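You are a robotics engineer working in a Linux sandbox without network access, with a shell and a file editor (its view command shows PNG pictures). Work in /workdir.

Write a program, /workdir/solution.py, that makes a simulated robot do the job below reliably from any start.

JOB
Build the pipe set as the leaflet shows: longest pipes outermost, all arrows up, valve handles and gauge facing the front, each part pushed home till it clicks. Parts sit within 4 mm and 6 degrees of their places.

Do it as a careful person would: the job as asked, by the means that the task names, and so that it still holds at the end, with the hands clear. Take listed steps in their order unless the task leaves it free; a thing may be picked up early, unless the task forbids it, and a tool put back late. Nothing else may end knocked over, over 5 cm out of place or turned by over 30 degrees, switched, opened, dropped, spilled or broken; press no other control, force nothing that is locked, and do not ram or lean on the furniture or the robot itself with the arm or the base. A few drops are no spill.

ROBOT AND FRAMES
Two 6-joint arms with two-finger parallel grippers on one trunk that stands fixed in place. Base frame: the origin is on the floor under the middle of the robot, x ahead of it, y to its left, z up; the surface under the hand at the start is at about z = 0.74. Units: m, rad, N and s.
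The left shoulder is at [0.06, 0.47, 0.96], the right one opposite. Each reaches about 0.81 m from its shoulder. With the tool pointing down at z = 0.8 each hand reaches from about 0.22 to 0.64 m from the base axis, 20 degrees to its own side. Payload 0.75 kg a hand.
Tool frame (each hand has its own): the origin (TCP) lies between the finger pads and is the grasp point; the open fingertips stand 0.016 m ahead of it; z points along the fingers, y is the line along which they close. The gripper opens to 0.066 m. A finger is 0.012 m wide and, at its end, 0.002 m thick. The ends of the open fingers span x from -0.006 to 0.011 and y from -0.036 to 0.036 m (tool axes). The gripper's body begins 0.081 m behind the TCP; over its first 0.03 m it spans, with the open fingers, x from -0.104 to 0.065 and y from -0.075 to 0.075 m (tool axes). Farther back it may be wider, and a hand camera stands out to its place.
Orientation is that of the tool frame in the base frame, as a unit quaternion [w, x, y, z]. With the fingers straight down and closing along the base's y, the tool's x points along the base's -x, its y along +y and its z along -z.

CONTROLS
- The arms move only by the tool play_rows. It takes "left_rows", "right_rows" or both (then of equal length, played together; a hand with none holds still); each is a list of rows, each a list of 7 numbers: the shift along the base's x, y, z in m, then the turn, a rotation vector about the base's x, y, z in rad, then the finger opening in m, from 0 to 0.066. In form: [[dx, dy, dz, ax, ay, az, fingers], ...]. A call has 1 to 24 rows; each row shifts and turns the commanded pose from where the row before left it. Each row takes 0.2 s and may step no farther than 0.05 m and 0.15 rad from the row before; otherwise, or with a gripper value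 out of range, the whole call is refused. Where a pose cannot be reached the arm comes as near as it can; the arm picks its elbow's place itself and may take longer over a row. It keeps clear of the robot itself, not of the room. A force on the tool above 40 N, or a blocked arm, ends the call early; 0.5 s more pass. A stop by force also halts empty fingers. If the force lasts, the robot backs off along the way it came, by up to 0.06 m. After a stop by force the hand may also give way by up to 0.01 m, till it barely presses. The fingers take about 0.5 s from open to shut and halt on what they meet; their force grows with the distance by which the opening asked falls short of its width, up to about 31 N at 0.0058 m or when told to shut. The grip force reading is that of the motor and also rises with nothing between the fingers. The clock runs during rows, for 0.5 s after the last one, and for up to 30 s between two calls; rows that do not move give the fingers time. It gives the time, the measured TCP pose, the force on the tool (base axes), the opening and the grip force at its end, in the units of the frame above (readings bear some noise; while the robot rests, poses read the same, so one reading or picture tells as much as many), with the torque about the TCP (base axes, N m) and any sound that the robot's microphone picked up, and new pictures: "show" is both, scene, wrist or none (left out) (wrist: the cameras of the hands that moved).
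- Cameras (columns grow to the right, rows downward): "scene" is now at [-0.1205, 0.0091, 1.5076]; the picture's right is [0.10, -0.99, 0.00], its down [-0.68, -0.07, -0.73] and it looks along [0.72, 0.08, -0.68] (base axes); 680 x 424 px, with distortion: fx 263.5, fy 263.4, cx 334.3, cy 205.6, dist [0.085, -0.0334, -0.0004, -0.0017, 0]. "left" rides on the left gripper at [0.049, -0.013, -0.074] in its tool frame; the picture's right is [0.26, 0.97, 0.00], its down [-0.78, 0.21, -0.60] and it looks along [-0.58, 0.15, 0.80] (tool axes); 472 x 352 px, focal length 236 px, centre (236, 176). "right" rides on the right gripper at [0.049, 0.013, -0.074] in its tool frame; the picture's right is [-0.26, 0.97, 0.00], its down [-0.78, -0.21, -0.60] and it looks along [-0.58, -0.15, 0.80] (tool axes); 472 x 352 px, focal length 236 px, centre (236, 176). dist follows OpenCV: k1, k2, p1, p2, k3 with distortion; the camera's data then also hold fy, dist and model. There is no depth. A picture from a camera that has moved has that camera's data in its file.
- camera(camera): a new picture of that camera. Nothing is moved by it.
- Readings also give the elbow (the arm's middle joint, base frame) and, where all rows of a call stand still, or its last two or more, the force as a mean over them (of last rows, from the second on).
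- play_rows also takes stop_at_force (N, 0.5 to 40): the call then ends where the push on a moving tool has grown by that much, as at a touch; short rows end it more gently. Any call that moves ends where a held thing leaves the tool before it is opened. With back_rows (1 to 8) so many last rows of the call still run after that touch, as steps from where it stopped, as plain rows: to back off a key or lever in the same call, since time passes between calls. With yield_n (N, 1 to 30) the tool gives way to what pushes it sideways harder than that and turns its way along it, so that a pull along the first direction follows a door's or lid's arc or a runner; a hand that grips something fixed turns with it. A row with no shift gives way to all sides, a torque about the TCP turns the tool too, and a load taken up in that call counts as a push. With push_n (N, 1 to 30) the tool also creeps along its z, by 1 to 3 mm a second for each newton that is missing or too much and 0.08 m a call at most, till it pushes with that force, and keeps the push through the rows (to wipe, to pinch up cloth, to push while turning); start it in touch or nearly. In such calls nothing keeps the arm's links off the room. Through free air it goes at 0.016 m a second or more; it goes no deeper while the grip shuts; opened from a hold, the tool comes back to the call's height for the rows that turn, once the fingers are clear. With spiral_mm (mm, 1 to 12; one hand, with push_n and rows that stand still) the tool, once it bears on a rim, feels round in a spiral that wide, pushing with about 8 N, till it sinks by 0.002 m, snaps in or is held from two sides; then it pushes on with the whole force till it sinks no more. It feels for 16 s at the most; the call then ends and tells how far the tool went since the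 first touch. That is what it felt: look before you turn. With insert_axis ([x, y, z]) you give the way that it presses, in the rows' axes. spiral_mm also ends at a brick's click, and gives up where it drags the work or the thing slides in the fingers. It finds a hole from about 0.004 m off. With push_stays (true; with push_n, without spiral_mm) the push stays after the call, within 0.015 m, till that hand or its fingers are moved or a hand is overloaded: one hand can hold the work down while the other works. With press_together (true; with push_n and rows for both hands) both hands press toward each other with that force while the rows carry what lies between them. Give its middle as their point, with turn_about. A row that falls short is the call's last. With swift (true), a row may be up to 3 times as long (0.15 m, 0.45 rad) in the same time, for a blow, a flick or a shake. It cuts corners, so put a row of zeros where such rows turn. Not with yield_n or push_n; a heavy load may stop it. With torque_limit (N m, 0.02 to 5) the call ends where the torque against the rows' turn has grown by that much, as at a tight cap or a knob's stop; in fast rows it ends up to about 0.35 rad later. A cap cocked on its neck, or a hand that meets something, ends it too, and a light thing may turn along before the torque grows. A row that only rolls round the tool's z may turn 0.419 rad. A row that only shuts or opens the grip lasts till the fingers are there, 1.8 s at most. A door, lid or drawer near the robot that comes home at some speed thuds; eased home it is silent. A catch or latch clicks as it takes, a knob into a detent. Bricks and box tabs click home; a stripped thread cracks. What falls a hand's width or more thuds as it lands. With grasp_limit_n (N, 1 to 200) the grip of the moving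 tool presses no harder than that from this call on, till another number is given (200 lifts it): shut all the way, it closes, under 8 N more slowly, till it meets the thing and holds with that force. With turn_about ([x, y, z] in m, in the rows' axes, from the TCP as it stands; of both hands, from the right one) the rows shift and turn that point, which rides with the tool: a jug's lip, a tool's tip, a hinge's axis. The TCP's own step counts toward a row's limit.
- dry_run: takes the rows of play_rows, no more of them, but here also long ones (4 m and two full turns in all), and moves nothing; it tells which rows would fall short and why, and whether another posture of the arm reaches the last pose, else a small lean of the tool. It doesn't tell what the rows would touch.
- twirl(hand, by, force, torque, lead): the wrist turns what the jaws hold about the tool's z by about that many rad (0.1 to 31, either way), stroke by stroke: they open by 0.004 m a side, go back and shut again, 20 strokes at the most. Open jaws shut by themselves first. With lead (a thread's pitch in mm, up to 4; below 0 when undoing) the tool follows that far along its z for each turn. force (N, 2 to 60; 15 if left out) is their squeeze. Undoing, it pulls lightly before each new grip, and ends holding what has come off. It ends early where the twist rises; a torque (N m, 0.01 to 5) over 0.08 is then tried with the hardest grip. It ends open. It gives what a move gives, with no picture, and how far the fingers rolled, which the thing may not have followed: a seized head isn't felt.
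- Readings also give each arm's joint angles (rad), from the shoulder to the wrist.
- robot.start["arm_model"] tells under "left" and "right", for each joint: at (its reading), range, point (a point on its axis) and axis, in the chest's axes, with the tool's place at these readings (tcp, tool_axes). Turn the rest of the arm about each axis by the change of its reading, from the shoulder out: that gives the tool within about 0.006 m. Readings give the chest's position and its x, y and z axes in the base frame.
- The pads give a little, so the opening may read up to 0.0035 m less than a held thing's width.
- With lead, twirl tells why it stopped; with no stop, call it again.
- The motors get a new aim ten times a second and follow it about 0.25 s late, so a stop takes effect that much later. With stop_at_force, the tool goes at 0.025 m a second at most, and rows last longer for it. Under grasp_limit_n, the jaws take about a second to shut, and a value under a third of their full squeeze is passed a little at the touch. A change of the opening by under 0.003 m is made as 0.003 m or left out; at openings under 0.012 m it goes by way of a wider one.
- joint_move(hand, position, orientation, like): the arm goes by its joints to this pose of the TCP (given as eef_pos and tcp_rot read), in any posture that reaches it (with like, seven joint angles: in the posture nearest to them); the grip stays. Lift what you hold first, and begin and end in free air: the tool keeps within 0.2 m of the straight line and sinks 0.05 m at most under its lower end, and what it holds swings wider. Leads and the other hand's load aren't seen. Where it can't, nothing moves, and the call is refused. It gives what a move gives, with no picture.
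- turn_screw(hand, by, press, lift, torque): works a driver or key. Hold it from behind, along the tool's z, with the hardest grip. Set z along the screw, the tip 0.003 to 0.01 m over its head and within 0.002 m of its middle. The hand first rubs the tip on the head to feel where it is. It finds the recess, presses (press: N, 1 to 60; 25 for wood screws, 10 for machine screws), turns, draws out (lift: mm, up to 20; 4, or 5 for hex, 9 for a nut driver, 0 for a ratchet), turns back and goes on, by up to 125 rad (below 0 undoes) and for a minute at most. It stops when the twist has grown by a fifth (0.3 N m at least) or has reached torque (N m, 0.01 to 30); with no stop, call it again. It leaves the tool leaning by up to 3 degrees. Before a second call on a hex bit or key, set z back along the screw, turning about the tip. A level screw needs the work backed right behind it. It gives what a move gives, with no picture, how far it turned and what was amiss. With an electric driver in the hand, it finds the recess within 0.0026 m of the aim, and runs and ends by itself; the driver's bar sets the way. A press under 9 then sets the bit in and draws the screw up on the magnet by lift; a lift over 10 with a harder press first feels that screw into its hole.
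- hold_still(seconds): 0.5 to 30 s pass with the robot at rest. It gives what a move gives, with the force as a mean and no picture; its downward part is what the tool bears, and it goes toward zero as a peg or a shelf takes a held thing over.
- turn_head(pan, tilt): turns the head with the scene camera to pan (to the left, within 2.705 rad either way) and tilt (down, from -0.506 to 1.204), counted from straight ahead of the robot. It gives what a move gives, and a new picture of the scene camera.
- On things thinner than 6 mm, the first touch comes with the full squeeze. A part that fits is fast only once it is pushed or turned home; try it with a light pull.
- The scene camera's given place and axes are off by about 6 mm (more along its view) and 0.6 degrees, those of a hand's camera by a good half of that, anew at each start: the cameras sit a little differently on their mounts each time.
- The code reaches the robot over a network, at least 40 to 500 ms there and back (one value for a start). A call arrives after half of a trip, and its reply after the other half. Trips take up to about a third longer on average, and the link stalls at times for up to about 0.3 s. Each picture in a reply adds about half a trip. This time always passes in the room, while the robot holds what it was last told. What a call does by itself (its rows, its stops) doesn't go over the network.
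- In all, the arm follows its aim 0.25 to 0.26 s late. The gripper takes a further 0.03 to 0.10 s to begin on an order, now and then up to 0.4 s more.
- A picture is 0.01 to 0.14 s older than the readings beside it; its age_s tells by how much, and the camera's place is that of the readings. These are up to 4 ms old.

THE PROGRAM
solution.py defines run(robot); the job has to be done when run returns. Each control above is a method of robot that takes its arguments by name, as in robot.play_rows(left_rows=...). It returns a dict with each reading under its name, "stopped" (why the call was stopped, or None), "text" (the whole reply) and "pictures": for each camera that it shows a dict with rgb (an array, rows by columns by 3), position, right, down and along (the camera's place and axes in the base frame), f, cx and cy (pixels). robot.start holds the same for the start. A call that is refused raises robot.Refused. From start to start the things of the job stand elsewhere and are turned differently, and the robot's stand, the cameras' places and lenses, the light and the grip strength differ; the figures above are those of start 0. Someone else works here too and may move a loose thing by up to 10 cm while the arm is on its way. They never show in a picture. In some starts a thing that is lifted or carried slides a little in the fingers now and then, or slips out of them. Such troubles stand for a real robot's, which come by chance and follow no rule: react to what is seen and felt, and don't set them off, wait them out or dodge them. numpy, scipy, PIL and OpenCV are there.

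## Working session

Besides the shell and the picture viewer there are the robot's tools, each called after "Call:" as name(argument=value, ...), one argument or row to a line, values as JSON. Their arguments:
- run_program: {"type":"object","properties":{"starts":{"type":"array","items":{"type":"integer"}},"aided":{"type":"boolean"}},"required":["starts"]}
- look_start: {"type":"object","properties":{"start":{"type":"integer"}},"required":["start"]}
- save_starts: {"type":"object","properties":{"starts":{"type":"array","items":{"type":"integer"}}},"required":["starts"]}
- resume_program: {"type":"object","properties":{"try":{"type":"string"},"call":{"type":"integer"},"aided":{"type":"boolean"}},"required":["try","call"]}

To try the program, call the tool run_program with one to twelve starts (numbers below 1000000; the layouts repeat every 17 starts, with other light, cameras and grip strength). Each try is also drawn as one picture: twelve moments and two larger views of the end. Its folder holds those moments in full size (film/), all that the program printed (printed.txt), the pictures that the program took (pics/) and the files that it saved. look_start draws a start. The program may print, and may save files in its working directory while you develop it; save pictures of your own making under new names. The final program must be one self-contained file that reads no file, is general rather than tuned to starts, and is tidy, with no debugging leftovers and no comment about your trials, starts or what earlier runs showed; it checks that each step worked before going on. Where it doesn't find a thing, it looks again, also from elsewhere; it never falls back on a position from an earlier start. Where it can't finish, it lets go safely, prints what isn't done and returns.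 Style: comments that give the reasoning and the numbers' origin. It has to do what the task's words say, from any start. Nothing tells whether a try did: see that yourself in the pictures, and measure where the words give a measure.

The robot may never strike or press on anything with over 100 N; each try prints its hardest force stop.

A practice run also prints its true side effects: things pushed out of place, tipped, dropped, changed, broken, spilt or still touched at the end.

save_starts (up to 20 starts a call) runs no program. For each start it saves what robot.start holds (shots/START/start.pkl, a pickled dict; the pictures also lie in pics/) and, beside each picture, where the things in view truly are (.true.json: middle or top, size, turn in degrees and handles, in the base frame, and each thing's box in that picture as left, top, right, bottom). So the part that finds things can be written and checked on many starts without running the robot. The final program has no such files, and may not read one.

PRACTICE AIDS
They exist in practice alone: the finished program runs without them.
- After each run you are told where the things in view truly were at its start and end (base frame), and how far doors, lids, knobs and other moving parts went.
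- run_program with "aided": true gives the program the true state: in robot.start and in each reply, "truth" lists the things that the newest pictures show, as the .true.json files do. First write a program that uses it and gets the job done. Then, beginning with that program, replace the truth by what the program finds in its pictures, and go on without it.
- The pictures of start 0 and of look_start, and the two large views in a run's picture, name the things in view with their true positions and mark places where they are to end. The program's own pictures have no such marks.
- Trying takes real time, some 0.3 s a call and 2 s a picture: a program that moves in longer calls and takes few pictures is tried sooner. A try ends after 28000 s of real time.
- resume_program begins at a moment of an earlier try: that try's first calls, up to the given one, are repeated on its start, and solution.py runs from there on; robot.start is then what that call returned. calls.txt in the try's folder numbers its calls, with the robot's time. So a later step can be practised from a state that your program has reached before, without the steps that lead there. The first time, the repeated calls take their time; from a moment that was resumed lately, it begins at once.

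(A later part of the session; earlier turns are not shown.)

```bash
cd /workdir && ls -la dev dev/s && wc -l dev/s/*.py && cat dev/build.py && cat dev/ed.py && cat dev/s/p1_maths.py dev/s/p2_shapes.py
```

```text
dev:
total 49176
drwxr-xr-x 5 agent agent     4096 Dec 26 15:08 .
drwxr-xr-x 8 agent agent     4096 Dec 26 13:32 ..
drwxr-xr-x 2 agent agent     4096 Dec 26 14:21 __pycache__
-rw-r--r-- 1 agent agent     1324 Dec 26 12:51 boxpose.py
-rw-r--r-- 1 agent agent      297 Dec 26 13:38 build.py
drwxr-xr-x 2 agent agent     4096 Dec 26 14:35 cache
-rw-r--r-- 1 agent agent      320 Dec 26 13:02 cal_0.npy
-rw-r--r-- 1 agent agent      320 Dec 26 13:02 cal_7.npy
-rw-r--r-- 1 agent agent      320 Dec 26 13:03 cal_8.npy
-rw-r--r-- 1 agent agent     3679 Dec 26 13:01 calib.py
-rw-r--r-- 1 agent agent      320 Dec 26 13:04 calk_0.npy
-rw-r--r-- 1 agent agent      320 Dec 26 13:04 calk_7.npy
-rw-r--r-- 1 agent agent      320 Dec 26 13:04 calk_8.npy
-rw-r--r-- 1 agent agent     1545 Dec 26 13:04 chk.py
-rw-r--r-- 1 agent agent     2807 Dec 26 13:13 ctl.py
-rw-r--r-- 1 agent agent     2970 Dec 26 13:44 design.py
-rw-r--r-- 1 agent agent     3759 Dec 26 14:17 ds.py
-rw-r--r-- 1 agent agent      390 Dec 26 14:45 ed.py
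-rw-r--r-- 1 agent agent     1329 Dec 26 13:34 g1.py
-rw-r--r-- 1 agent agent     1220 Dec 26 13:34 g2.py
-rw-r--r-- 1 agent agent     2413 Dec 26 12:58 kinfit.py
-rw-r--r-- 1 agent agent      943 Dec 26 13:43 lay.py
-rw-r--r-- 1 agent agent     4695 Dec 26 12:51 lib.py
-rw-r--r-- 1 agent agent      782 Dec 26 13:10 o2.py
-rw-r--r-- 1 agent agent      966 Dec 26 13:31 o3.py
-rw-r--r-- 1 agent agent      574 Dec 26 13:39 o4.py
-rw-r--r-- 1 agent agent     2166 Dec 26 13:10 ortho.py
-rw-r--r-- 1 agent agent      399 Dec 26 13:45 rec.py
drwxr-xr-x 2 agent agent     4096 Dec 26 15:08 s
-rw-r--r-- 1 agent agent     3938 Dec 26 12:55 sfm.py
-rw-r--r-- 1 agent agent 50032390 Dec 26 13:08 sfm0.pkl
-rw-r--r-- 1 agent agent     3551 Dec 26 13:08 sfm2.out
-rw-r--r-- 1 agent agent      358 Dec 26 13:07 sfm2.py
-rw-r--r-- 1 agent agent     1059 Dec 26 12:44 sheet.py
-rw-r--r-- 1 agent agent    91778 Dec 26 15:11 sol.py
-rw-r--r-- 1 agent agent     1024 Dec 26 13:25 st2.py
-rw-r--r-- 1 agent agent      478 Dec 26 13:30 st3.py
-rw-r--r-- 1 agent agent      774 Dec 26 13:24 stiff.py
-rw-r--r-- 1 agent agent      419 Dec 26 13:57 t1.py
-rw-r--r-- 1 agent agent      696 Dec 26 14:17 t10.py
-rw-r--r-- 1 agent agent      801 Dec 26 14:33 t11.py
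-rw-r--r-- 1 agent agent     2145 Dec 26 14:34 t12.py
-rw-r--r-- 1 agent agent     1222 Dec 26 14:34 t13.py
-rw-r--r-- 1 agent agent      704 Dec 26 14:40 t14.py
-rw-r--r-- 1 agent agent     1292 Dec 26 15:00 t15.py
-rw-r--r-- 1 agent agent     1693 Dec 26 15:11 t16.py
-rw-r--r-- 1 agent agent     1030 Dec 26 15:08 t17.py
-rw-r--r-- 1 agent agent     1638 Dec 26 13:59 t2.py
-rw-r--r-- 1 agent agent     1192 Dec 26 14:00 t3.py
-rw-r--r-- 1 agent agent     1355 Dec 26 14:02 t4.py
-rw-r--r-- 1 agent agent      492 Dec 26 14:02 t5.py
-rw-r--r-- 1 agent agent     1021 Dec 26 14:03 t6.py
-rw-r--r-- 1 agent agent      951 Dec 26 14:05 t7.py
-rw-r--r-- 1 agent agent     2476 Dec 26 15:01 t8.py
-rw-r--r-- 1 agent agent     1031 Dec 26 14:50 t9.py
-rw-r--r-- 1 agent agent     5683 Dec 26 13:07 vis.py

dev/s:
total 124
drwxr-xr-x 2 agent agent  4096 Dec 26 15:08 .
drwxr-xr-x 5 agent agent  4096 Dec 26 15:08 ..
-rw-r--r-- 1 agent agent  5935 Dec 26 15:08 p1_maths.py
-rw-r--r-- 1 agent agent 14117 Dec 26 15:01 p2_shapes.py
-rw-r--r-- 1 agent agent  8446 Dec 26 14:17 p3_arms.py
-rw-r--r-- 1 agent agent  9550 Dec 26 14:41 p4_views.py
-rw-r--r-- 1 agent agent  9353 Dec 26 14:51 p5_fit.py
-rw-r--r-- 1 agent agent 14337 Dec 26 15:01 p6_find.py
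-rw-r--r-- 1 agent agent  6730 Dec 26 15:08 p7_space.py
-rw-r--r-- 1 agent agent  5558 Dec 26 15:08 p8_world.py
-rw-r--r-- 1 agent agent 11526 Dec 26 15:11 p9_grips.py
-rw-r--r-- 1 agent agent  2070 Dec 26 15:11 pa_work.py
-rw-r--r-- 1 agent agent  4136 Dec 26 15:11 pb_job.py
  156 dev/s/p1_maths.py
  286 dev/s/p2_shapes.py
  185 dev/s/p3_arms.py
  177 dev/s/p4_views.py
  161 dev/s/p5_fit.py
  227 dev/s/p6_find.py
  127 dev/s/p7_space.py
   99 dev/s/p8_world.py
  202 dev/s/p9_grips.py
   33 dev/s/pa_work.py
   60 dev/s/pb_job.py
 1713 total
import glob,sys
parts=sorted(glob.glob('/workdir/dev/s/p*.py'))
src='\n\n'.join(open(p).read().rstrip('\n')+'\n' for p in parts)
open('/workdir/dev/sol.py','w').write(src)
if len(sys.argv)>1 and sys.argv[1]=='final': open('/workdir/solution.py','w').write(src)
print(len(src.split('\n')),'lines')
def sub(p,a,b,n=1):
    p='/workdir/dev/'+p;s=open(p).read(); assert s.count(a)>=1,(p,a); assert n!=1 or s.count(a)==1,(p,a,s.count(a)); open(p,'w').write(s.replace(a,b))
def cut(p,a,b,new):
    """Replace from the start of a up to the start of b (None: the end)."""
    p='/workdir/dev/'+p;s=open(p).read();i=s.index(a);j=s.index(b,i+1) if b else len(s);open(p,'w').write(s[:i]+new+s[j:])
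import itertools
from dataclasses import dataclass
from functools import cached_property

import cv2
import numpy as np
from scipy.ndimage import binary_erosion
from scipy.sparse.csgraph import dijkstra
from scipy.spatial import ConvexHull, cKDTree
from scipy.spatial.transform import Rotation

# ----------------------------------------------------------------------------------------------
# Poses. A pose is a 4 x 4 matrix; the helpers also take stacks of them. Units: m, rad, N.
# ----------------------------------------------------------------------------------------------

MM, DEG = 1e-3, np.pi / 180
X, Y, Z = np.eye(3)
RNG = np.random.default_rng(0)


def norm(v):
    return np.linalg.norm(v, axis=-1)


def unit(v):
    return v / (norm(v)[..., None] + 1e-12)


def rot(v):
    """Rotation vector to matrix."""
    v = np.asarray(v, float)
    return Rotation.from_rotvec(v.reshape(-1, 3)).as_matrix().reshape(v.shape + (3,))


def rotvec(R):
    return Rotation.from_matrix(R.reshape(-1, 3, 3)).as_rotvec().reshape(R.shape[:-1])


def spin(axis, angle):
    """Rotation about the coordinate axis number 0, 1 or 2."""
    R = np.zeros(np.shape(angle) + (3, 3))
    j, k = (axis + 1) % 3, (axis + 2) % 3
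    R[..., axis, axis] = 1
    R[..., j, j] = R[..., k, k] = np.cos(angle)
    R[..., k, j] = np.sin(angle)
    R[..., j, k] = -R[..., k, j]
    return R


def along(axis):
    """A rotation that takes z to the given direction."""
    z = unit(np.asarray(axis, float))
    x = unit(np.cross(Y if abs(z[1]) < 0.9 else Z, z))
    return np.column_stack([x, np.cross(z, x), z])


def pose(p=(0, 0, 0), R=np.eye(3)):
    T = np.zeros(np.broadcast_shapes(np.shape(p)[:-1], np.shape(R)[:-2]) + (4, 4))
    T[..., :3, :3], T[..., :3, 3], T[..., 3, 3] = R, p, 1
    return T


def inv(T):
    R = np.swapaxes(T[..., :3, :3], -1, -2)
    return pose(-(R @ T[..., :3, 3:])[..., 0], R)


def apply(T, points):
    """Points of a frame in its parent frame; a stack of poses gives a stack of point sets."""
    points = np.asarray(points)
    shift = T[..., None, :3, 3] if points.ndim > 1 else T[..., :3, 3]
    return points @ np.swapaxes(T[..., :3, :3], -1, -2) + shift


def moved(T, twist, pivot):
    """T shifted by twist[:3] and turned by twist[3:] about the pivot, all in the parent frame."""
    R = rot(twist[..., 3:])
    return pose(pivot + twist[..., :3] - (R @ pivot[..., None])[..., 0], R) @ T


def angle_between(a, b):
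    return np.arccos(np.clip((unit(a) * unit(b)).sum(-1), -1, 1))


def turn_between(a, b):
    """The least turn, as a rotation vector, that takes direction a to b."""
    return unit(np.cross(a, b)) * angle_between(a, b)[..., None]


def thinned(points, gap):
    """Indices that keep one point in each cube of that size."""
    return np.unique(np.floor(points / gap).astype(int) @ [1, 1 << 20, 1 << 40], return_index=True)[1]


# ----------------------------------------------------------------------------------------------
# Kinematics. The lengths and ranges are those of robot.start["arm_model"]. Joints: waist,
# shoulder, elbow, forearm roll, wrist pitch, hand roll.
# ----------------------------------------------------------------------------------------------

SHOULDER = {"left": np.array([0.06, 0.47, 0.96]), "right": np.array([0.06, -0.47, 0.96])}
UPPER_ARM, FOREARM, HAND = np.array([0.06, 0, 0.3]), 0.3, 0.1997
FLANGE_TO_TOOL = spin(1, np.pi / 2)
# Rows are Cartesian, and the arm tracks them badly with a straight wrist or elbow. So the wrist
# pitch stays on its positive side and the elbow a little bent.
Q_LOW = np.array([-1.7, -1.5, 0.42, -2.9, 0.30, -2.9])
Q_HIGH = np.array([1.7, 1.15, 2.95, 2.9, 2.10, 2.9])


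def chain(side, q):
    """A point on each joint's axis, the axes, and the tool pose."""
    q = np.moveaxis(np.asarray(q), -1, 0)
    R, frames = np.eye(3), []
    for axis, angle in zip((2, 1, 1, 0, 1, 0), (q[0], q[1], q[2] - np.pi / 2, q[3], q[4], q[5])):
        R = R @ spin(axis, angle)
        frames.append((R, R[..., axis]))
    elbow = SHOULDER[side] + frames[1][0] @ UPPER_ARM
    wrist = elbow + FOREARM * frames[3][1]
    shoulder = np.broadcast_to(SHOULDER[side], elbow.shape)
    return (np.stack([shoulder, shoulder, elbow, wrist, wrist, wrist], -2),
            np.stack([axis for _, axis in frames], -2),
            pose(wrist + HAND * R[..., 0], R @ FLANGE_TO_TOOL))


def tool_pose(side, q):
    return chain(side, q)[2]


def jacobian(side, q, point=None):
    """How a point of the tool (the TCP if none is given) shifts and turns with each joint."""
    origins, axes, T = chain(side, q)
    lever = (T[:3, 3] if point is None else point) - origins
    return np.hstack([np.cross(axes, lever), axes]).T


def joints_for(side, T):
    """Inverse kinematics, elbow up. Beyond reach the elbow comes out straight, so out of range."""
    R = T[..., :3, :3] @ FLANGE_TO_TOOL.T
    w = T[..., :3, 3] - HAND * R[..., 0] - SHOULDER[side]
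    a, b, d = norm(UPPER_ARM), FOREARM, norm(w)
    waist = np.arctan2(w[..., 1], w[..., 0])
    lean = np.arccos(w[..., 2] / d) - np.arccos(np.clip((a * a + d * d - b * b) / (2 * a * d), -1, 1))
    shoulder = lean - np.arctan2(UPPER_ARM[0], UPPER_ARM[2])
    elbow = lean + np.arccos(np.clip((d * d - a * a - b * b) / (2 * a * b), -1, 1)) - shoulder
    M = np.swapaxes(spin(2, waist) @ spin(1, shoulder + elbow - np.pi / 2), -1, -2) @ R
    return np.stack([waist, shoulder, elbow, np.arctan2(M[..., 1, 0], -M[..., 2, 0]),
                     np.arccos(np.clip(M[..., 0, 0], -1, 1)), np.arctan2(M[..., 0, 1], M[..., 0, 2])], -1)


def leeway(q):
    """How far the nearest joint is from the end of its range; below 0 the pose is out of reach."""
    return np.minimum(q - Q_LOW, Q_HIGH - q).min(-1)


def tool_axes(azimuth, pitch):
    """Fingers leaning from straight down by pitch towards the azimuth, closing level, camera below."""
    return spin(2, azimuth) @ spin(1, np.pi - np.asarray(pitch))
# ----------------------------------------------------------------------------------------------
# Shapes. Everything is made of turned and of convex solids, given in mm as measured in close-up
# pictures. They serve to recognise things, to fit their edges and to keep clear of them.
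# ----------------------------------------------------------------------------------------------

TABLE, WOOD, WHITE, COPPER, RED, BLUE, YELLOW, GREY, BORE, ROBOT, OTHER = range(11)


class Lathe:
    """A turned solid. Rows: from z, to z, radius there, radius here, material."""

    def __init__(self, rows, at=(0, 0, 0), axis=Z):
        self.T = pose(np.array(at) * MM, along(axis))
        rows = np.array(rows, float)
        self.z0, self.z1, self.r0, self.r1 = rows[:, :4].T * MM
        self.material = rows[:, 4].astype(int)
        self.slope = (self.r1 - self.r0) / (self.z1 - self.z0)
        low, high = self.z0.min(), self.z1.max()
        self.centre = apply(self.T, Z * (low + high) / 2)
        self.radius = np.hypot((high - low) / 2, max(self.r0.max(), self.r1.max()))
        self.circles = sorted(set(zip(np.r_[self.z0, self.z1], np.r_[self.r0, self.r1])))

    def cast(self, eye, rays):
        """Distance and material of the first hit of each ray."""
        o, d = (eye - self.T[:3, 3]) @ self.T[:3, :3], rays @ self.T[:3, :3]
        dz, r = d[:, 2:] + 1e-12, self.r0 + self.slope * (o[2] - self.z0)
        dd, od, oo = (d[:, :2] ** 2).sum(1)[:, None], (d[:, :2] @ o[:2])[:, None], o[:2] @ o[:2]
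        a, b = dd - (self.slope * dz) ** 2, od - r * self.slope * dz
        disc = b * b - a * (oo - r * r)
        t = (-b - np.sqrt(np.maximum(disc, 0))) / (a + 1e-15)
        z = o[2] + t * dz
        t = np.where((disc > 0) & (z >= self.z0) & (z <= self.z1) & (t > 0), t, np.inf)
        cap = (np.where(dz > 0, self.z0, self.z1) - o[2]) / dz
        on_cap = (oo + 2 * cap * od + cap * cap * dd < np.where(dz > 0, self.r0, self.r1) ** 2) & (cap > 0)
        t = np.where(on_cap, cap, t)
        return t.min(1), self.material[t.argmin(1)]

    def edges(self, eye, gap):
        """Points and tangents of all rims, and of the flanks as they are seen from the eye."""
        o, points, tangents = (eye - self.T[:3, 3]) @ self.T[:3, :3], [], []
        for z, r in self.circles:
            out = ring(r, gap)
            points.append(r * out + z * Z)
            tangents.append(out[:, [1, 0, 2]] * [-1, 1, 0])
        for z0, z1, r0, slope in zip(self.z0, self.z1, self.r0, self.slope):
            cosine, h = (r0 + slope * (o[2] - z0)) / (norm(o[:2]) + 1e-9), spread(z1 - z0, gap)
            for sign in (-1, 1) if abs(cosine) < 1 else ():
                out = spin(2, np.arctan2(o[1], o[0]) + sign * np.arccos(cosine))[:, 0]
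                points.append(r0 * out + z0 * Z + np.outer(h, slope * out + Z))
                tangents.append(np.outer(np.ones(len(h)), unit(slope * out + Z)))
        return apply(self.T, np.vstack(points)), np.vstack(tangents) @ self.T[:3, :3].T

    def skin(self, gap):
        """Points and normals all over each row, hidden ones included, and their materials."""
        found = []
        for z0, z1, r0, r1, slope, material in zip(self.z0, self.z1, self.r0, self.r1, self.slope, self.material):
            hoops = [(z0 + h, r0 + slope * h, 1, -slope) for h in spread(z1 - z0, gap, 1)]
            hoops += [(z, r, 0, up) for z, rim, up in ((z0, r0, -1), (z1, r1, 1)) for r in rim - spread(rim, gap)]
            for z, r, outward, up in hoops:
                out = ring(r, gap)
                found.append(np.c_[r * out + z * Z, unit(outward * out + up * Z), np.full(len(out), material)])
        found = np.vstack(found)
        return apply(self.T, found[:, :3]), found[:, 3:6] @ self.T[:3, :3].T, found[:, 6].astype(int)

    def contains(self, points):
        p = apply(inv(self.T), points)
        r, z = norm(p[:, :2])[:, None], p[:, 2:]
        return ((z > self.z0) & (z < self.z1) & (r < self.r0 + self.slope * (z - self.z0))).any(1)


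class Hull:
    """The convex solid spanned by its corners."""

    def __init__(self, corners, material):
        self.corners, self.material = np.array(corners, float) * MM, material
        hull = ConvexHull(self.corners)
        self.planes, face = np.unique(hull.equations.round(7), axis=0, return_inverse=True)
        self.triangles, self.normals = self.corners[hull.simplices], hull.equations[:, :3]
        face = face.ravel()
        self.lines = [np.delete(self.triangles[i], k, 0) for i, beside in enumerate(hull.neighbors)
                      for k, j in enumerate(beside) if face[i] < face[j]]
        self.centre = self.corners.mean(0)
        self.radius = norm(self.corners - self.centre).max()

    def cast(self, eye, rays):
        rate = rays @ self.planes[:, :3].T + 1e-12
        t = -(self.planes[:, :3] @ eye + self.planes[:, 3]) / rate
        enter, leave = np.where(rate < 0, t, -np.inf).max(1), np.where(rate > 0, t, np.inf).min(1)
        return np.where((enter < leave) & (enter > 0), enter, np.inf), np.full(len(rays), self.material)

    def edges(self, eye, gap):
        found = [(a + np.outer(h, unit(b - a)), np.outer(np.ones(len(h)), unit(b - a)))
                 for a, b in self.lines for h in [spread(norm(b - a), gap)]]
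        return tuple(np.vstack(x) for x in zip(*found))

    def skin(self, gap):
        points, normals = [], []
        for (a, b, c), normal in zip(self.triangles, self.normals):
            u, v = np.meshgrid(*(spread(norm(e), gap / 2, 1) / norm(e) for e in (b - a, c - a)))
            p = (a + u[..., None] * (b - a) + v[..., None] * (c - a))[u + v <= 1]
            points.append(p[thinned(p, gap)])
            normals.append(np.tile(normal, (len(points[-1]), 1)))
        return np.vstack(points), np.vstack(normals), np.full(sum(map(len, points)), self.material)

    def contains(self, points):
        return (points @ self.planes[:, :3].T + self.planes[:, 3] < 0).all(1)


def spread(length, gap, at_least=0):
    """Evenly spread places along a length, about a gap apart."""
    n = max(round(length / gap), at_least)
    return (np.arange(n) + 0.5) * length / max(n, 1)


def ring(radius, gap):
    """Outward directions round a circle, about a gap apart."""
    return spin(2, spread(2 * np.pi, gap / radius, 3))[..., 0]


def box(x, y, z, material):
    return Hull(list(itertools.product(x, y, z)), material)


def cast(eye, rays, things):
    """Distance, material and index of the first thing that each ray hits. Things: (solids, pose)."""
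    depth, material, which = np.full(len(rays), 9.0), np.full(len(rays), TABLE), np.full(len(rays), -1)
    for k, (solids, T) in enumerate(things):
        o, d = (eye - T[:3, 3]) @ T[:3, :3], rays @ T[:3, :3]
        centres, radii = np.array([s.centre for s in solids]) - o, np.array([s.radius for s in solids])
        near = (centres @ d.T) ** 2 > ((centres ** 2).sum(1) - radii ** 2)[:, None]
        for solid, i in zip(solids, map(np.flatnonzero, near)):
            if len(i):
                t, m = solid.cast(o, d[i])
                first = t < depth[i]
                depth[i[first]], material[i[first]], which[i[first]] = t[first], m[first], k
    return depth, material, which


SKIN_GAP = 2.5


class Shape:
    """Solids, with points on their common surface.

    Twins are the turns (rotation vectors) after which it looks much the same. A half turn about
    the axis flip changes next to nothing in its outline; signs may name the spot (a box, in mm)
    in which arrow heads or a dial tell those two ways apart.
    """

    def __init__(self, solids, twins=(), flip=None, signs=None):
        self.solids, self.flip, self.signs = solids, None, None
        points, normals, materials = (np.concatenate(x) for x in zip(*(s.skin(SKIN_GAP * MM) for s in solids)))
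        bare = ~np.any([s.contains(points + normals * 0.02 * MM) for s in solids], 0)
        self.points, self.normals, self.materials = points[bare], normals[bare], materials[bare]
        self.centre = (self.points.min(0) + self.points.max(0)) / 2
        self.radius, self.area = norm(self.points - self.centre).max(), bare.sum() * SKIN_GAP ** 2
        self.twins = [self.turned(turn) for turn in twins]
        if flip is not None:
            self.flip = self.turned(np.pi * flip)
        if signs:
            marked = box(*signs, OTHER).contains(self.points)
            self.signs, self.sign_normals = self.points[marked], self.normals[marked]

    def turned(self, turn):
        return moved(np.eye(4), np.r_[0, 0, 0, turn], self.centre * Z)


PIPE_RADIUS = 7.5
DEPTH = 27     # how far a pipe is in a socket when it has clicked
BEND = 38      # from a socket's mouth to the middle of its tee or elbow
PITCH = 90     # from one socket of the board to the next
RUN_Y, RUN_Z = 5, 37  # the axis of the pipe runs on the board


def socket(mouth, inward, length=27.5, nut=WHITE):
    """A push-fit end: dark bore, collet, ribbed nut, and the fitting's body as far as length."""
    rows = [(-0.05, 0, 7.7, 7.7, BORE), (0, 2, 11, 11, WHITE), (2, 2.8, 9.7, 9.7, WHITE),
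            (2.8, 11, 10.8, 14.4, nut), (11, 24.5, 14.8, 14.8, nut), (24.5, 27.5, 13.7, 13.7, WHITE)]
    return Lathe(rows + [(27.5, length, 11.3, 11.3, WHITE)] * (length > 27.5), mouth, inward)


def knee(at):
    """The ball at the corner of an elbow."""
    z = np.array([-11.2, -8, -3, 3, 8, 11.2])
    r = np.sqrt(11.3 ** 2 - z ** 2)
    return Lathe(np.c_[z[:-1], z[1:], r[:-1], r[1:], np.full(5, WHITE)], at)


def rod(start, end, radius, material):
    axis = np.subtract(end, start)
    return Lathe([(0, norm(axis), radius, radius, material)], start, axis)


def board_solids():
    """x runs from HOT to COLD, and the labels are at the front, which is -y."""
    solids = [box((-205, 205), (-50, 50), (0, 18), WOOD)]
    for side, colour in ((-1, RED), (1, BLUE)):
        def run(x, z=RUN_Z):
            return side * x, RUN_Y, z
        solids += [box((side * 25, side * 155), (-45, -23), (18, 18.2), colour), knee(run(45)),
                   socket(run(45 + BEND), -side * X, BEND), socket(run(135 - BEND), side * X, BEND),
                   socket(run(135 + BEND), -side * X, BEND), rod(run(83), run(97), PIPE_RADIUS, COPPER),
                   rod(run(173), run(205), PIPE_RADIUS, COPPER)]
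        solids += [socket(run(x, RUN_Z + BEND), -Z, BEND) for x in (45, 135)]
        solids += [Hull([(side * x + dx, RUN_Y + s * y, z) for dx in (-5, 5) for s in (-1, 1)
                         for y, z in ((9.5, 18), (9.5, 41), (4, 46.5))], WHITE) for x in (90, 186)]
    return solids


def pipe_solids(length, body, tape):
    r, cuts = PIPE_RADIUS, (0, length - 51, length - 30, length)
    bore = 6.8 if body == COPPER else 5.3
    return [Lathe([(a, b, r, r, m) for a, b, m in zip(cuts, cuts[1:], (body, tape, body))]
                  + [(-0.05, length + 0.05, bore, bore, BORE)])]


def cover_solids(colour):
    return [Lathe([(0, 7.5, 14.2, 14.2, colour), (7.5, 13, 14.2, 11.2, colour), (-0.05, 13.05, 7.9, 7.9, BORE)])]


def valve_solids(colour):
    head, shaft = [(-9.5, 42), (9.5, 42), (0, 56)], list(itertools.product((-4.3, 4.3), (20, 42)))
    return [socket((0, 0, 0), Z, 38), socket((0, 0, 76), -Z, 38), rod((0, 0, 38), (0, -17, 38), 8, WHITE),
            *(Hull([(x, y, z) for x, z in outline for y in (-24, -17)], colour) for outline in (head, shaft))]


def check_valve_solids():
    return [socket((0, 0, 0), Z, 30), socket((0, 0, 82), -Z, 30), rod((0, 0, 30), (0, 0, 52), 11.4, YELLOW)]


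def gauge_solids():
    return [socket((0, 0, 0), Z, 33), Lathe([(33, 43, 9.5, 9.5, YELLOW), (43, 54, 6, 6, YELLOW)]),
            rod((0, -12.5, 77.3), (0, 11.5, 77.3), 24.1, WHITE)]


def plug_solids():
    return [Lathe([(0, 30, PIPE_RADIUS, PIPE_RADIUS, GREY), (30, 48, 9.4, 9.4, GREY)])]


def bridge_solids():
    solids = [rod((-7, 0, BEND), (7, 0, BEND), PIPE_RADIUS, COPPER)]
    for side, colour in ((-1, RED), (1, BLUE)):
        solids += [socket((side * 45, 0, 0), Z, BEND, colour), socket((side * 7, 0, BEND), side * X, BEND),
                   knee((side * 45, 0, BEND))]
    return solids


def pipe_stand_solids():
    return [box((-98, 98), (-55.5, 55.5), (0, 26), WOOD)]


def peg_board_solids():
    pegs = ((-72, -42), (-3.5, -42), (64, -42), (-73, 42), (16, 42), (75, 42))
    return [box((-100, 100), (-67.5, 67.5), (0, 12), WOOD), *(rod((*p, 12), (*p, 32), 6, WOOD) for p in pegs)]


# A finger, by slices along the tool's z: z, x from, x to, and how far its inner and outer faces
# lie beyond half the opening. From the task's figures and the other hand's view of it.
FINGER = np.array([(16, -1, 8, 0, 2), (0, -7, 12, 0.5, 9), (-17.5, -14, 16, 2, 17), (-37.5, -24, 24, 4.5, 25),
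                   (-52, -29, 28, 6, 28), (-72, -23, 21, 6, 28)])
# The rest of the hand as boxes: cross bar, motor, the big and the small camera, wrist.
HAND_BOXES = [((-37, 21), (-76, 76), (-96, -72)), ((-42, 14), (-24, 24), (-135, -96)),
              ((-122, -42), (-26, 26), (-138, -96)), ((21, 63), (-25, 25), (-92, -70)),
              ((-26, 26), (-26, 26), (-205, -135))]
FINGERS = [[Hull([(x, side * y, z) for z, *s in FINGER for x in s[:2] for y in s[2:]], ROBOT)] for side in (-1, 1)]
HAND_SOLIDS = [box(*b, ROBOT) for b in HAND_BOXES]


def finger_balls():
    """Balls (centre, radius) that fill the finger on the +y side."""
    balls = []
    for z in (14.5, 11, 7, 2, -4, -11, -19, -29, -41, -54, -66):
        x0, x1, y0, y1 = (np.interp(-z, -FINGER[:, 0], FINGER[:, k]) for k in range(1, 5))
        r = (y1 - y0) / 2
        balls += [(x, y0 + r, z, r) for x in np.linspace(x0 + 0.8 * r, x1 - 0.8 * r, 3)]
    return np.array(balls) * MM


def box_balls(sides):
    """Balls that fill a box, a little proud of its faces so as to cover most of its corners."""
    r = min(b - a for a, b in sides) / 2
    grid = [np.linspace(a + r, b - r, int(np.ceil((b - a - 2 * r) / (1.5 * r))) + 1) for a, b in sides]
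    return np.array([(*c, 1.2 * r) for c in itertools.product(*grid)]) * MM


FINGER_BALLS, BODY_BALLS = finger_balls(), np.vstack([box_balls(b) for b in HAND_BOXES])
```

```bash
cd /workdir && cat dev/s/p3_arms.py dev/s/p4_views.py
```

```text
# ----------------------------------------------------------------------------------------------
# The arms. Paths are planned in true joint angles and sent as rows that make up for the joints'
# offsets, sag and friction.
# ----------------------------------------------------------------------------------------------

WIDE = 0.066
# Measured with small steps of each joint: friction lets a joint stop within BAND of its aim, the
# arm's weight shifts that by SAG, and a torque on it gives by 1 / STIFFNESS (N m / rad). BAND is
# taken on the low side, so that corrections close in rather than swing.
BAND = np.array([4.0, 10.5, 6.0, 1.5, 1.0, 3.0]) * 1e-3
SAG = np.array([0, -17, -9, 0, -3, 0]) * 1e-3
STIFFNESS = np.array([90, 205, 215, 40, 95, 20])
# The most that is planned for one row: two thirds of the limits, which leaves room for the above.
ROW_SHIFT, ROW_TURN = 0.034, 0.11


class Trouble(Exception):
    """A step did not go as planned; the caller looks again and tries anew."""


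def from_quaternion(q):
    return Rotation.from_quat(np.roll(q, -1)).as_matrix()


def twist_between(A, B):
    """Shift and turn, in base axes, that take pose A to pose B."""
    return np.concatenate([B[..., :3, 3] - A[..., :3, 3],
                           rotvec(B[..., :3, :3] @ np.swapaxes(A[..., :3, :3], -1, -2))], -1)


class Arm:
    def __init__(self, side, reply):
        self.side = side
        self.signs = np.array([-1, 1, 1, -1, 1, -1]) if side == "left" else np.ones(6)  # it reads mirrored
        self.errors = np.zeros(12)  # of the six joint readings, then of the camera's mount
        self.opening, self.held, self.palette = WIDE, None, Palette()
        self.read(reply)
        picture = reply["pictures"][side]
        axes = rot(rotvec(np.column_stack([picture[k] for k in ("right", "down", "along")])))
        self.mount = inv(tool_pose(side, self.reading)) @ pose(picture["position"], axes)
        self.assume(self.reading + SAG)

    def read(self, reply):
        q = np.delete(reply[self.side + "_joint angles"], 2) * self.signs
        T = pose(reply[self.side + "_eef_pos"], from_quaternion(reply[self.side + "_tcp_rot"]))
        # The angles are rounded to 1 mrad but the position to 0.1 mm, so that sharpens them.
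        weight = 1 / np.repeat([1e-4, 1e-3, 5e-4], [3, 3, 6])
        A = np.vstack([jacobian(self.side, q), np.eye(6)]) * weight[:, None]
        b = np.r_[twist_between(tool_pose(self.side, q), T), np.zeros(6)] * weight
        self.reading = q + np.linalg.lstsq(A, b, rcond=None)[0]
        self.force = np.array(reply.get(self.side + "_mean force", reply[self.side + "_ft_force"]))
        self.torque = np.array(reply[self.side + "_torque"])
        self.width = reply[self.side + "_gripper_width"]

    @property
    def q(self):
        return self.reading + self.errors[:6]

    @property
    def T(self):
        return tool_pose(self.side, self.q)

    def camera(self):
        """The camera's pose in the tool frame."""
        return moved(self.mount, self.errors[6:], self.mount[:3, 3])

    def assume(self, aim):
        """Take this as the motors' aim, from which the next rows count."""
        self.aim, self.sag, self.slack = aim, SAG.copy(), np.zeros(6)

    def give(self, force, torque=(0, 0, 0), point=None):
        """How far the joints' aim must lie ahead for the tool to press that hard."""
        return jacobian(self.side, self.q, point).T @ np.r_[force, torque] / STIFFNESS

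    def rows_to(self, aim):
        n = 1
        while True:
            T = tool_pose(self.side, np.linspace(self.aim, aim, n + 1))
            steps = twist_between(T[:-1], T[1:])
            if norm(steps[:, :3]).max() < 0.049 and norm(steps[:, 3:]).max() < 0.148:
                self.aim = aim
                return [[*map(float, step), self.opening] for step in steps]
            n += 1

    def rows_along(self, path, loads=0):
        """Rows through the path's joint angles, each joint aimed ahead in the way that it is going."""
        rows, turned_at = [], self.q
        for q, load in zip(path, np.broadcast_to(loads, np.shape(path))):
            going = abs(q - turned_at) > 0.7e-3
            self.slack = np.where(going, np.sign(q - turned_at), self.slack)
            turned_at = np.where(going, q, turned_at)
            rows += self.rows_to(q - self.errors[:6] + self.sag + BAND * self.slack + load)
        return rows

    def learn(self, wanted):
        """Put most of what a move in free air missed by down to sag."""
        self.sag = np.clip(self.sag + 0.6 * (wanted - self.q), SAG - 0.015, SAG + 0.015)

    def rest(self, n):
        return [[0, 0, 0, 0, 0, 0, self.opening]] * n

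    def line(self, *poses):
        """Joint angles along straight lines from here through the poses."""
        T = [self.T]
        for B in poses:
            A, step = T[-1], twist_between(T[-1], B)
            share = np.linspace(0, 1, int(norm(step[:3]) / 0.005) + 3)[1:, None]
            T += list(moved(A, share * step, A[:3, 3]))
        Q = joints_for(self.side, np.array(T))
        if leeway(Q[1:]).min() < min(leeway(self.q), 0) - 0.12 or abs(np.diff(Q, axis=0)).max() > 0.6:
            raise Trouble("the %s arm cannot reach along that line" % self.side)
        return Q


def paced(side, Q, row_shift=ROW_SHIFT):
    """One point of a finely divided joint path for each row, easing in and out."""
    T = tool_pose(side, Q)
    steps = twist_between(T[:-1], T[1:])
    rows = np.max([norm(steps[:, :3]) / row_shift, norm(steps[:, 3:]) / ROW_TURN,
                   abs(np.diff(Q, axis=0)).max(1) / 0.16], 0) + 1e-6
    done = np.r_[0, np.cumsum(rows)]
    n = int(np.ceil(done[-1])) + 2
    speed = np.minimum(np.minimum(np.arange(n), np.arange(n)[::-1]) + 1, 3)
    at = np.cumsum(speed) / speed.sum() * done[-1]
    return np.column_stack([np.interp(at, done, column) for column in Q.T])


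class Rig:
    """The robot, with the state of both arms."""

    def __init__(self, robot):
        self.robot = robot
        self.arms = [Arm(side, robot.start) for side in SHOULDER]
        self.sounds = []

    def other(self, arm):
        return self.arms[arm is self.arms[0]]

    def note(self, reply):
        for arm in self.arms:
            arm.read(reply)
        if reply.get("heard"):
            self.sounds.append(reply["heard"])
        return reply

    def play(self, rows, stop_is_trouble=True, **options):
        """Play rows ({arm: rows}) in as few calls as may be."""
        n = max(map(len, rows.values()))
        for part in np.array_split(np.arange(n), -(-n // 24)):
            sent = {arm.side + "_rows": (r + arm.rest(n - len(r)))[part[0]:part[-1] + 1] for arm, r in rows.items()}
            reply = self.note(self.robot.play_rows(**sent, **options))
            if reply["stopped"] or "short" in reply["text"] or "push_n" in options:
                # The robot has put its aim somewhere else; the motors' torques tell where.
                for arm in rows:
                    arm.assume(arm.reading + SAG - arm.give(arm.force, arm.torque))
                if stop_is_trouble:
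                    raise Trouble(reply["stopped"] or "a row fell short")
        return reply

    def follow(self, paths):
        """Move through free air along paced paths ({arm: path})."""
        self.play({arm: arm.rows_along(path) + arm.rest(1) for arm, path in paths.items()})
        for arm, path in paths.items():
            arm.learn(path[-1])

    def straight(self, arm, *poses, speed=0.02):
        self.follow({arm: paced(arm.side, arm.line(*poses), speed)})

    def set_opening(self, arm, opening):
        arm.opening = float(np.clip(opening, 0, WIDE))
        self.play({arm: arm.rest(2)})

    def jump(self, arm, q):
        """A joint move. Unlike rows it names a pose outright, so the aim is known exactly after it."""
        aim = q - arm.errors[:6] + SAG
        T = tool_pose(arm.side, aim)
        self.note(self.robot.joint_move(
            hand=arm.side, position=T[:3, 3].tolist(), like=np.insert(aim * arm.signs, 2, 0).tolist(),
            orientation=np.roll(Rotation.from_matrix(T[:3, :3]).as_quat(), 1).tolist()))
        arm.assume(aim)

    def pictures(self, *arms):
        """Views of these arms' cameras, all from the same moment."""
        reply = self.play({arm: arm.rest(1) for arm in arms}, show="wrist")
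        return [View(reply["pictures"][arm.side], arm, self.other(arm)) for arm in arms]
# ----------------------------------------------------------------------------------------------
# Pictures of the hand cameras, and the calibration of both arms from them.
# ----------------------------------------------------------------------------------------------

TABLE_Z = 0.74
LINK = [rod((0, 0, -20), (0, 0, 320), 30, ROBOT)]
# How far off the joint readings, then the camera's place and axes on the hand, are expected to be.
ARM_ERRORS = np.r_[np.array([2, 1, 1, 5, 2, 2]) * DEG, np.array([4, 2, 4]) * MM, [0.005] * 3]


# The looks of each material, from pictures in various light: log red / green, log blue / green and
# log brightness; then their spread in saturation, hue and brightness.
LOOKS = np.array([(0, 0, 0, 0.035, 0.028, 0.3), (0.25, -0.335, 4.55, 0.055, 0.028, 0.3),
                  (-0.005, 0.02, 5.05, 0.028, 0.024, 0.3), (0.49, -0.42, 4.25, 0.14, 0.06, 0.38),
                  (0.9, -0.045, 4.45, 0.2, 0.05, 0.3), (-0.31, 0.52, 4.5, 0.15, 0.06, 0.3),
                  (0.19, -0.76, 4.4, 0.17, 0.06, 0.45), (-0.04, 0.055, 4.5, 0.025, 0.022, 0.25),
                  (0, 0, 3.0, 0.25, 0.25, 0.35), (0, 0, 3.75, 0.03, 0.03, 0.22)])


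class Palette:
    """Tells materials by their colour in one camera.

    The fingers are a neutral black and always in view, so they show the cast of the light. The
    table's colour is whatever most of the table shows.
    """

    def __init__(self):
        self.fingers, self.tables = [], []

    def features(self, colour):
        colour = colour * (32 / np.mean(self.fingers, 0)).astype(np.float32)
        red, green, blue = np.moveaxis(np.log(colour + 12), -1, 0)
        return np.stack([red - green, blue - green, np.log(colour.mean(-1) + 12)], -1)

    def learn(self, view):
        colour, rays = view.blocks(8).reshape(-1, 3), view.rays(view.grid(8).reshape(-1, 2))
        which = cast(view.eye, rays, view.robot)[2]
        fingers = colour[(which == 0) | (which == 1)]
        self.fingers.append(fingers[fingers.sum(1) <= np.median(fingers.sum(1))].mean(0))
        spot = view.eye + rays * (TABLE_Z - view.eye[2]) / np.minimum(rays[:, 2:], -1e-3)
        self.tables.append(colour[(which < 0) & (abs(spot[:, 0] - 0.42) < 0.15) & (abs(spot[:, 1]) < 0.55)])
        table = self.features(np.vstack(self.tables[:12]))
        for _ in range(3):
            off = norm(table[:, :2] - np.median(table[:, :2], 0))
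            table = table[off <= np.quantile(off, 0.65)]
        self.looks = LOOKS.astype(np.float32)
        self.looks[TABLE, :3] = np.median(table, 0)

    def likeness(self, colour):
        """For each colour, the chance of each material; the last is anything else."""
        a, b, light = np.moveaxis(self.features(colour)[..., None, :] - self.looks[:, :3], -1, 0)
        hue, spreads = np.arctan2(self.looks[:, 1], self.looks[:, 0]), self.looks[:, 3:].T
        far = (((a * np.cos(hue) + b * np.sin(hue)) / spreads[0]) ** 2
               + ((b * np.cos(hue) - a * np.sin(hue)) / spreads[1]) ** 2 + (light / spreads[2]) ** 2)
        chance = np.insert((1 + far / 7) ** -5 / spreads.prod(0), OTHER, 4, -1)  # a bell with long tails
        return chance / chance.sum(-1, keepdims=True)


def robot_solids(side, q, width):
    """An arm as (solids, pose) pairs, for casting rays."""
    joints, _, T = chain(side, q)
    links = [(LINK, pose(joints[k], along(joints[k + 1] - joints[k]))) for k in (1, 2)]
    return [(FINGERS[0], T @ pose(-Y * width / 2)), (FINGERS[1], T @ pose(Y * width / 2)), (HAND_SOLIDS, T), *links]


class View:
    """A picture, with how both arms stood when it was taken."""

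    def __init__(self, picture, arm, other):
        self.rgb, self.f = picture["rgb"], picture["f"]
        self.size = np.array(self.rgb.shape[1::-1])
        self.middle = np.array([picture["cx"], picture["cy"]]) - 0.5  # pixel centres at whole numbers
        self.arm, self.stood = arm, {a: (a.reading, a.width) for a in (arm, other)}
        self.place()
        arm.palette.learn(self)

    def place(self):
        """Work out the poses of the camera and the arms from their errors as they are known now."""
        q = {arm: reading + arm.errors[:6] for arm, (reading, _) in self.stood.items()}
        self.tools = {arm: tool_pose(arm.side, q[arm]) for arm in q}
        self.robot = [part for arm in q for part in robot_solids(arm.side, q[arm], self.stood[arm][1])]
        tool = self.tools[self.arm]
        self.T = tool @ self.arm.camera()  # finer than the picture's own data, which are rounded to 1 mm
        # How the camera shifts and turns with each of its arm's errors.
        self.response = np.hstack([jacobian(self.arm.side, q[self.arm], self.eye), np.kron(np.eye(2), tool[:3, :3])])

    @property
    def eye(self):
        return self.T[:3, 3]

    def project(self, points):
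        """Pixels of points; those behind the camera fall far outside the picture."""
        p = (points - self.eye) @ self.T[:3, :3]
        return np.where(p[..., 2:] > 0.02, p[..., :2] / np.maximum(p[..., 2:], 0.02) * self.f + self.middle, -999)

    def rays(self, pixels):
        return unit(np.insert((pixels - self.middle) / self.f, 2, 1, -1)) @ self.T[:3, :3].T

    def inside(self, pixels, margin=0):
        return ((pixels >= margin) & (pixels <= self.size - 1 - margin)).all(-1)

    def grid(self, step):
        """The middles of square blocks of that many pixels, by row and column."""
        return np.stack(np.meshgrid(*(np.arange(n // step) for n in self.size)), -1) * step + (step - 1) / 2

    def blocks(self, step):
        """The mean colour of those blocks."""
        return cv2.resize(self.rgb, tuple(self.size // step), interpolation=cv2.INTER_AREA).astype(np.float32)

    def robot_mask(self):
        """The pixels that show the robot, with a margin."""
        pixels = self.grid(4)
        hit = cast(self.eye, self.rays(pixels.reshape(-1, 2)), self.robot)[2] >= 0
        wide = cv2.dilate(hit.reshape(pixels.shape[:2]).astype(np.uint8), np.ones((3, 3)))
        return cv2.resize(wide, tuple(self.size), interpolation=cv2.INTER_NEAREST) > 0


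def matched_rays(views):
    """Rows: the numbers of two views, and the rays (camera axes) in which both see one feature."""
    sift, features, rows = cv2.SIFT_create(contrastThreshold=0.02, enable_precise_upscale=True), [], []
    for view in views:
        grey = cv2.cvtColor(view.rgb, cv2.COLOR_RGB2GRAY)
        spots, looks = sift.detectAndCompute(grey, (~view.robot_mask()).astype(np.uint8))
        looks = np.ones((0, 128)) if looks is None else looks
        rays = np.insert((np.reshape([s.pt for s in spots], (-1, 2)) - view.middle) / view.f, 2, 1, 1)
        features.append((rays, unit(np.sqrt(looks))))
    for a, b in itertools.combinations([k for k, (rays, _) in enumerate(features) if len(rays) > 12], 2):
        alike = features[a][1] @ features[b][1].T
        best, gap = alike.argmax(1), 1 - np.partition(alike, -2, 1)[:, -2:]
        sure = (gap[:, 1] < 0.64 * gap[:, 0]) & (alike.argmax(0)[best] == np.arange(len(best)))
        A, B = features[a][0][sure], features[b][0][best[sure]]
        if len(A) >= 12:
            good = cv2.findEssentialMat(A[:, :2], B[:, :2], np.eye(3), cv2.RANSAC, 0.99, 1 / views[a].f, 200)[1]
            if good is not None and good.sum() >= max(12, 0.3 * len(A)):
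                rows.append(np.c_[np.tile([a, b], (len(A), 1)), A, B][good[:, 0] > 0])
    if not rows:
        raise Trouble("the pictures have nothing in common")
    return np.vstack(rows)


def calibrate(arms, views):
    """Find the arms' errors for which the rays to the same feature meet.

    Returns the information matrix of the errors, in units of ARM_ERRORS.
    """
    rows = matched_rays(views)
    a, b = rows[:, :2].T.astype(int)
    _, pair, count = np.unique(a * len(views) + b, return_inverse=True, return_counts=True)
    noise = 0.3 * np.sqrt(1 + count[pair] / 6)  # pixels; the matches of one pair share their errors
    for scale in (20, 10, 5, 3, 2, 1, 0.7, 0.7, 0.7):
        T, response = np.array([v.T for v in views]), np.array([error_response(arms, v) for v in views])
        A, B = (T[a, :3, :3] @ rows[:, 2:5, None])[..., 0], (T[b, :3, :3] @ rows[:, 5:, None])[..., 0]
        base = T[b, :3, 3] - T[a, :3, 3]
        across, by_a, by_b = np.cross(A, B), np.cross(B, base), np.cross(base, A)
        per_pixel = np.hypot(*(norm((g[:, None] @ T[k, :3, :2])[:, 0]) for g, k in ((by_a, a), (by_b, b)))) / views[0].f
        miss = (base * across).sum(1) / per_pixel
        # The scale of the base line drops out of a miss in pixels, hence the term along it.
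        by_base = across - unit(base) * (unit(base) * across).sum(1)[:, None]
        J = (np.c_[-by_base, np.cross(A, by_a)][:, None] @ response[a]
             + np.c_[by_base, np.cross(B, by_b)][:, None] @ response[b])[:, 0] / per_pixel[:, None]
        weight = 1 / (noise * max(1, scale / 2)) ** 2 / (1 + (miss / scale) ** 2)
        known = (J.T * weight) @ J + np.eye(24)
        so_far = np.concatenate([arm.errors / ARM_ERRORS for arm in arms])
        correct(arms, views, -np.linalg.solve(known, J.T @ (weight * miss) + so_far))
    return known


def error_response(arms, view):
    """How a camera moves with the errors of both arms, in units of ARM_ERRORS."""
    return np.hstack([view.response * ARM_ERRORS * (arm is view.arm) for arm in arms])


def correct(arms, views, change):
    for arm, part in zip(arms, change.reshape(2, 12)):
        arm.errors = arm.errors + part * ARM_ERRORS
    for view in views:
        view.place()
```

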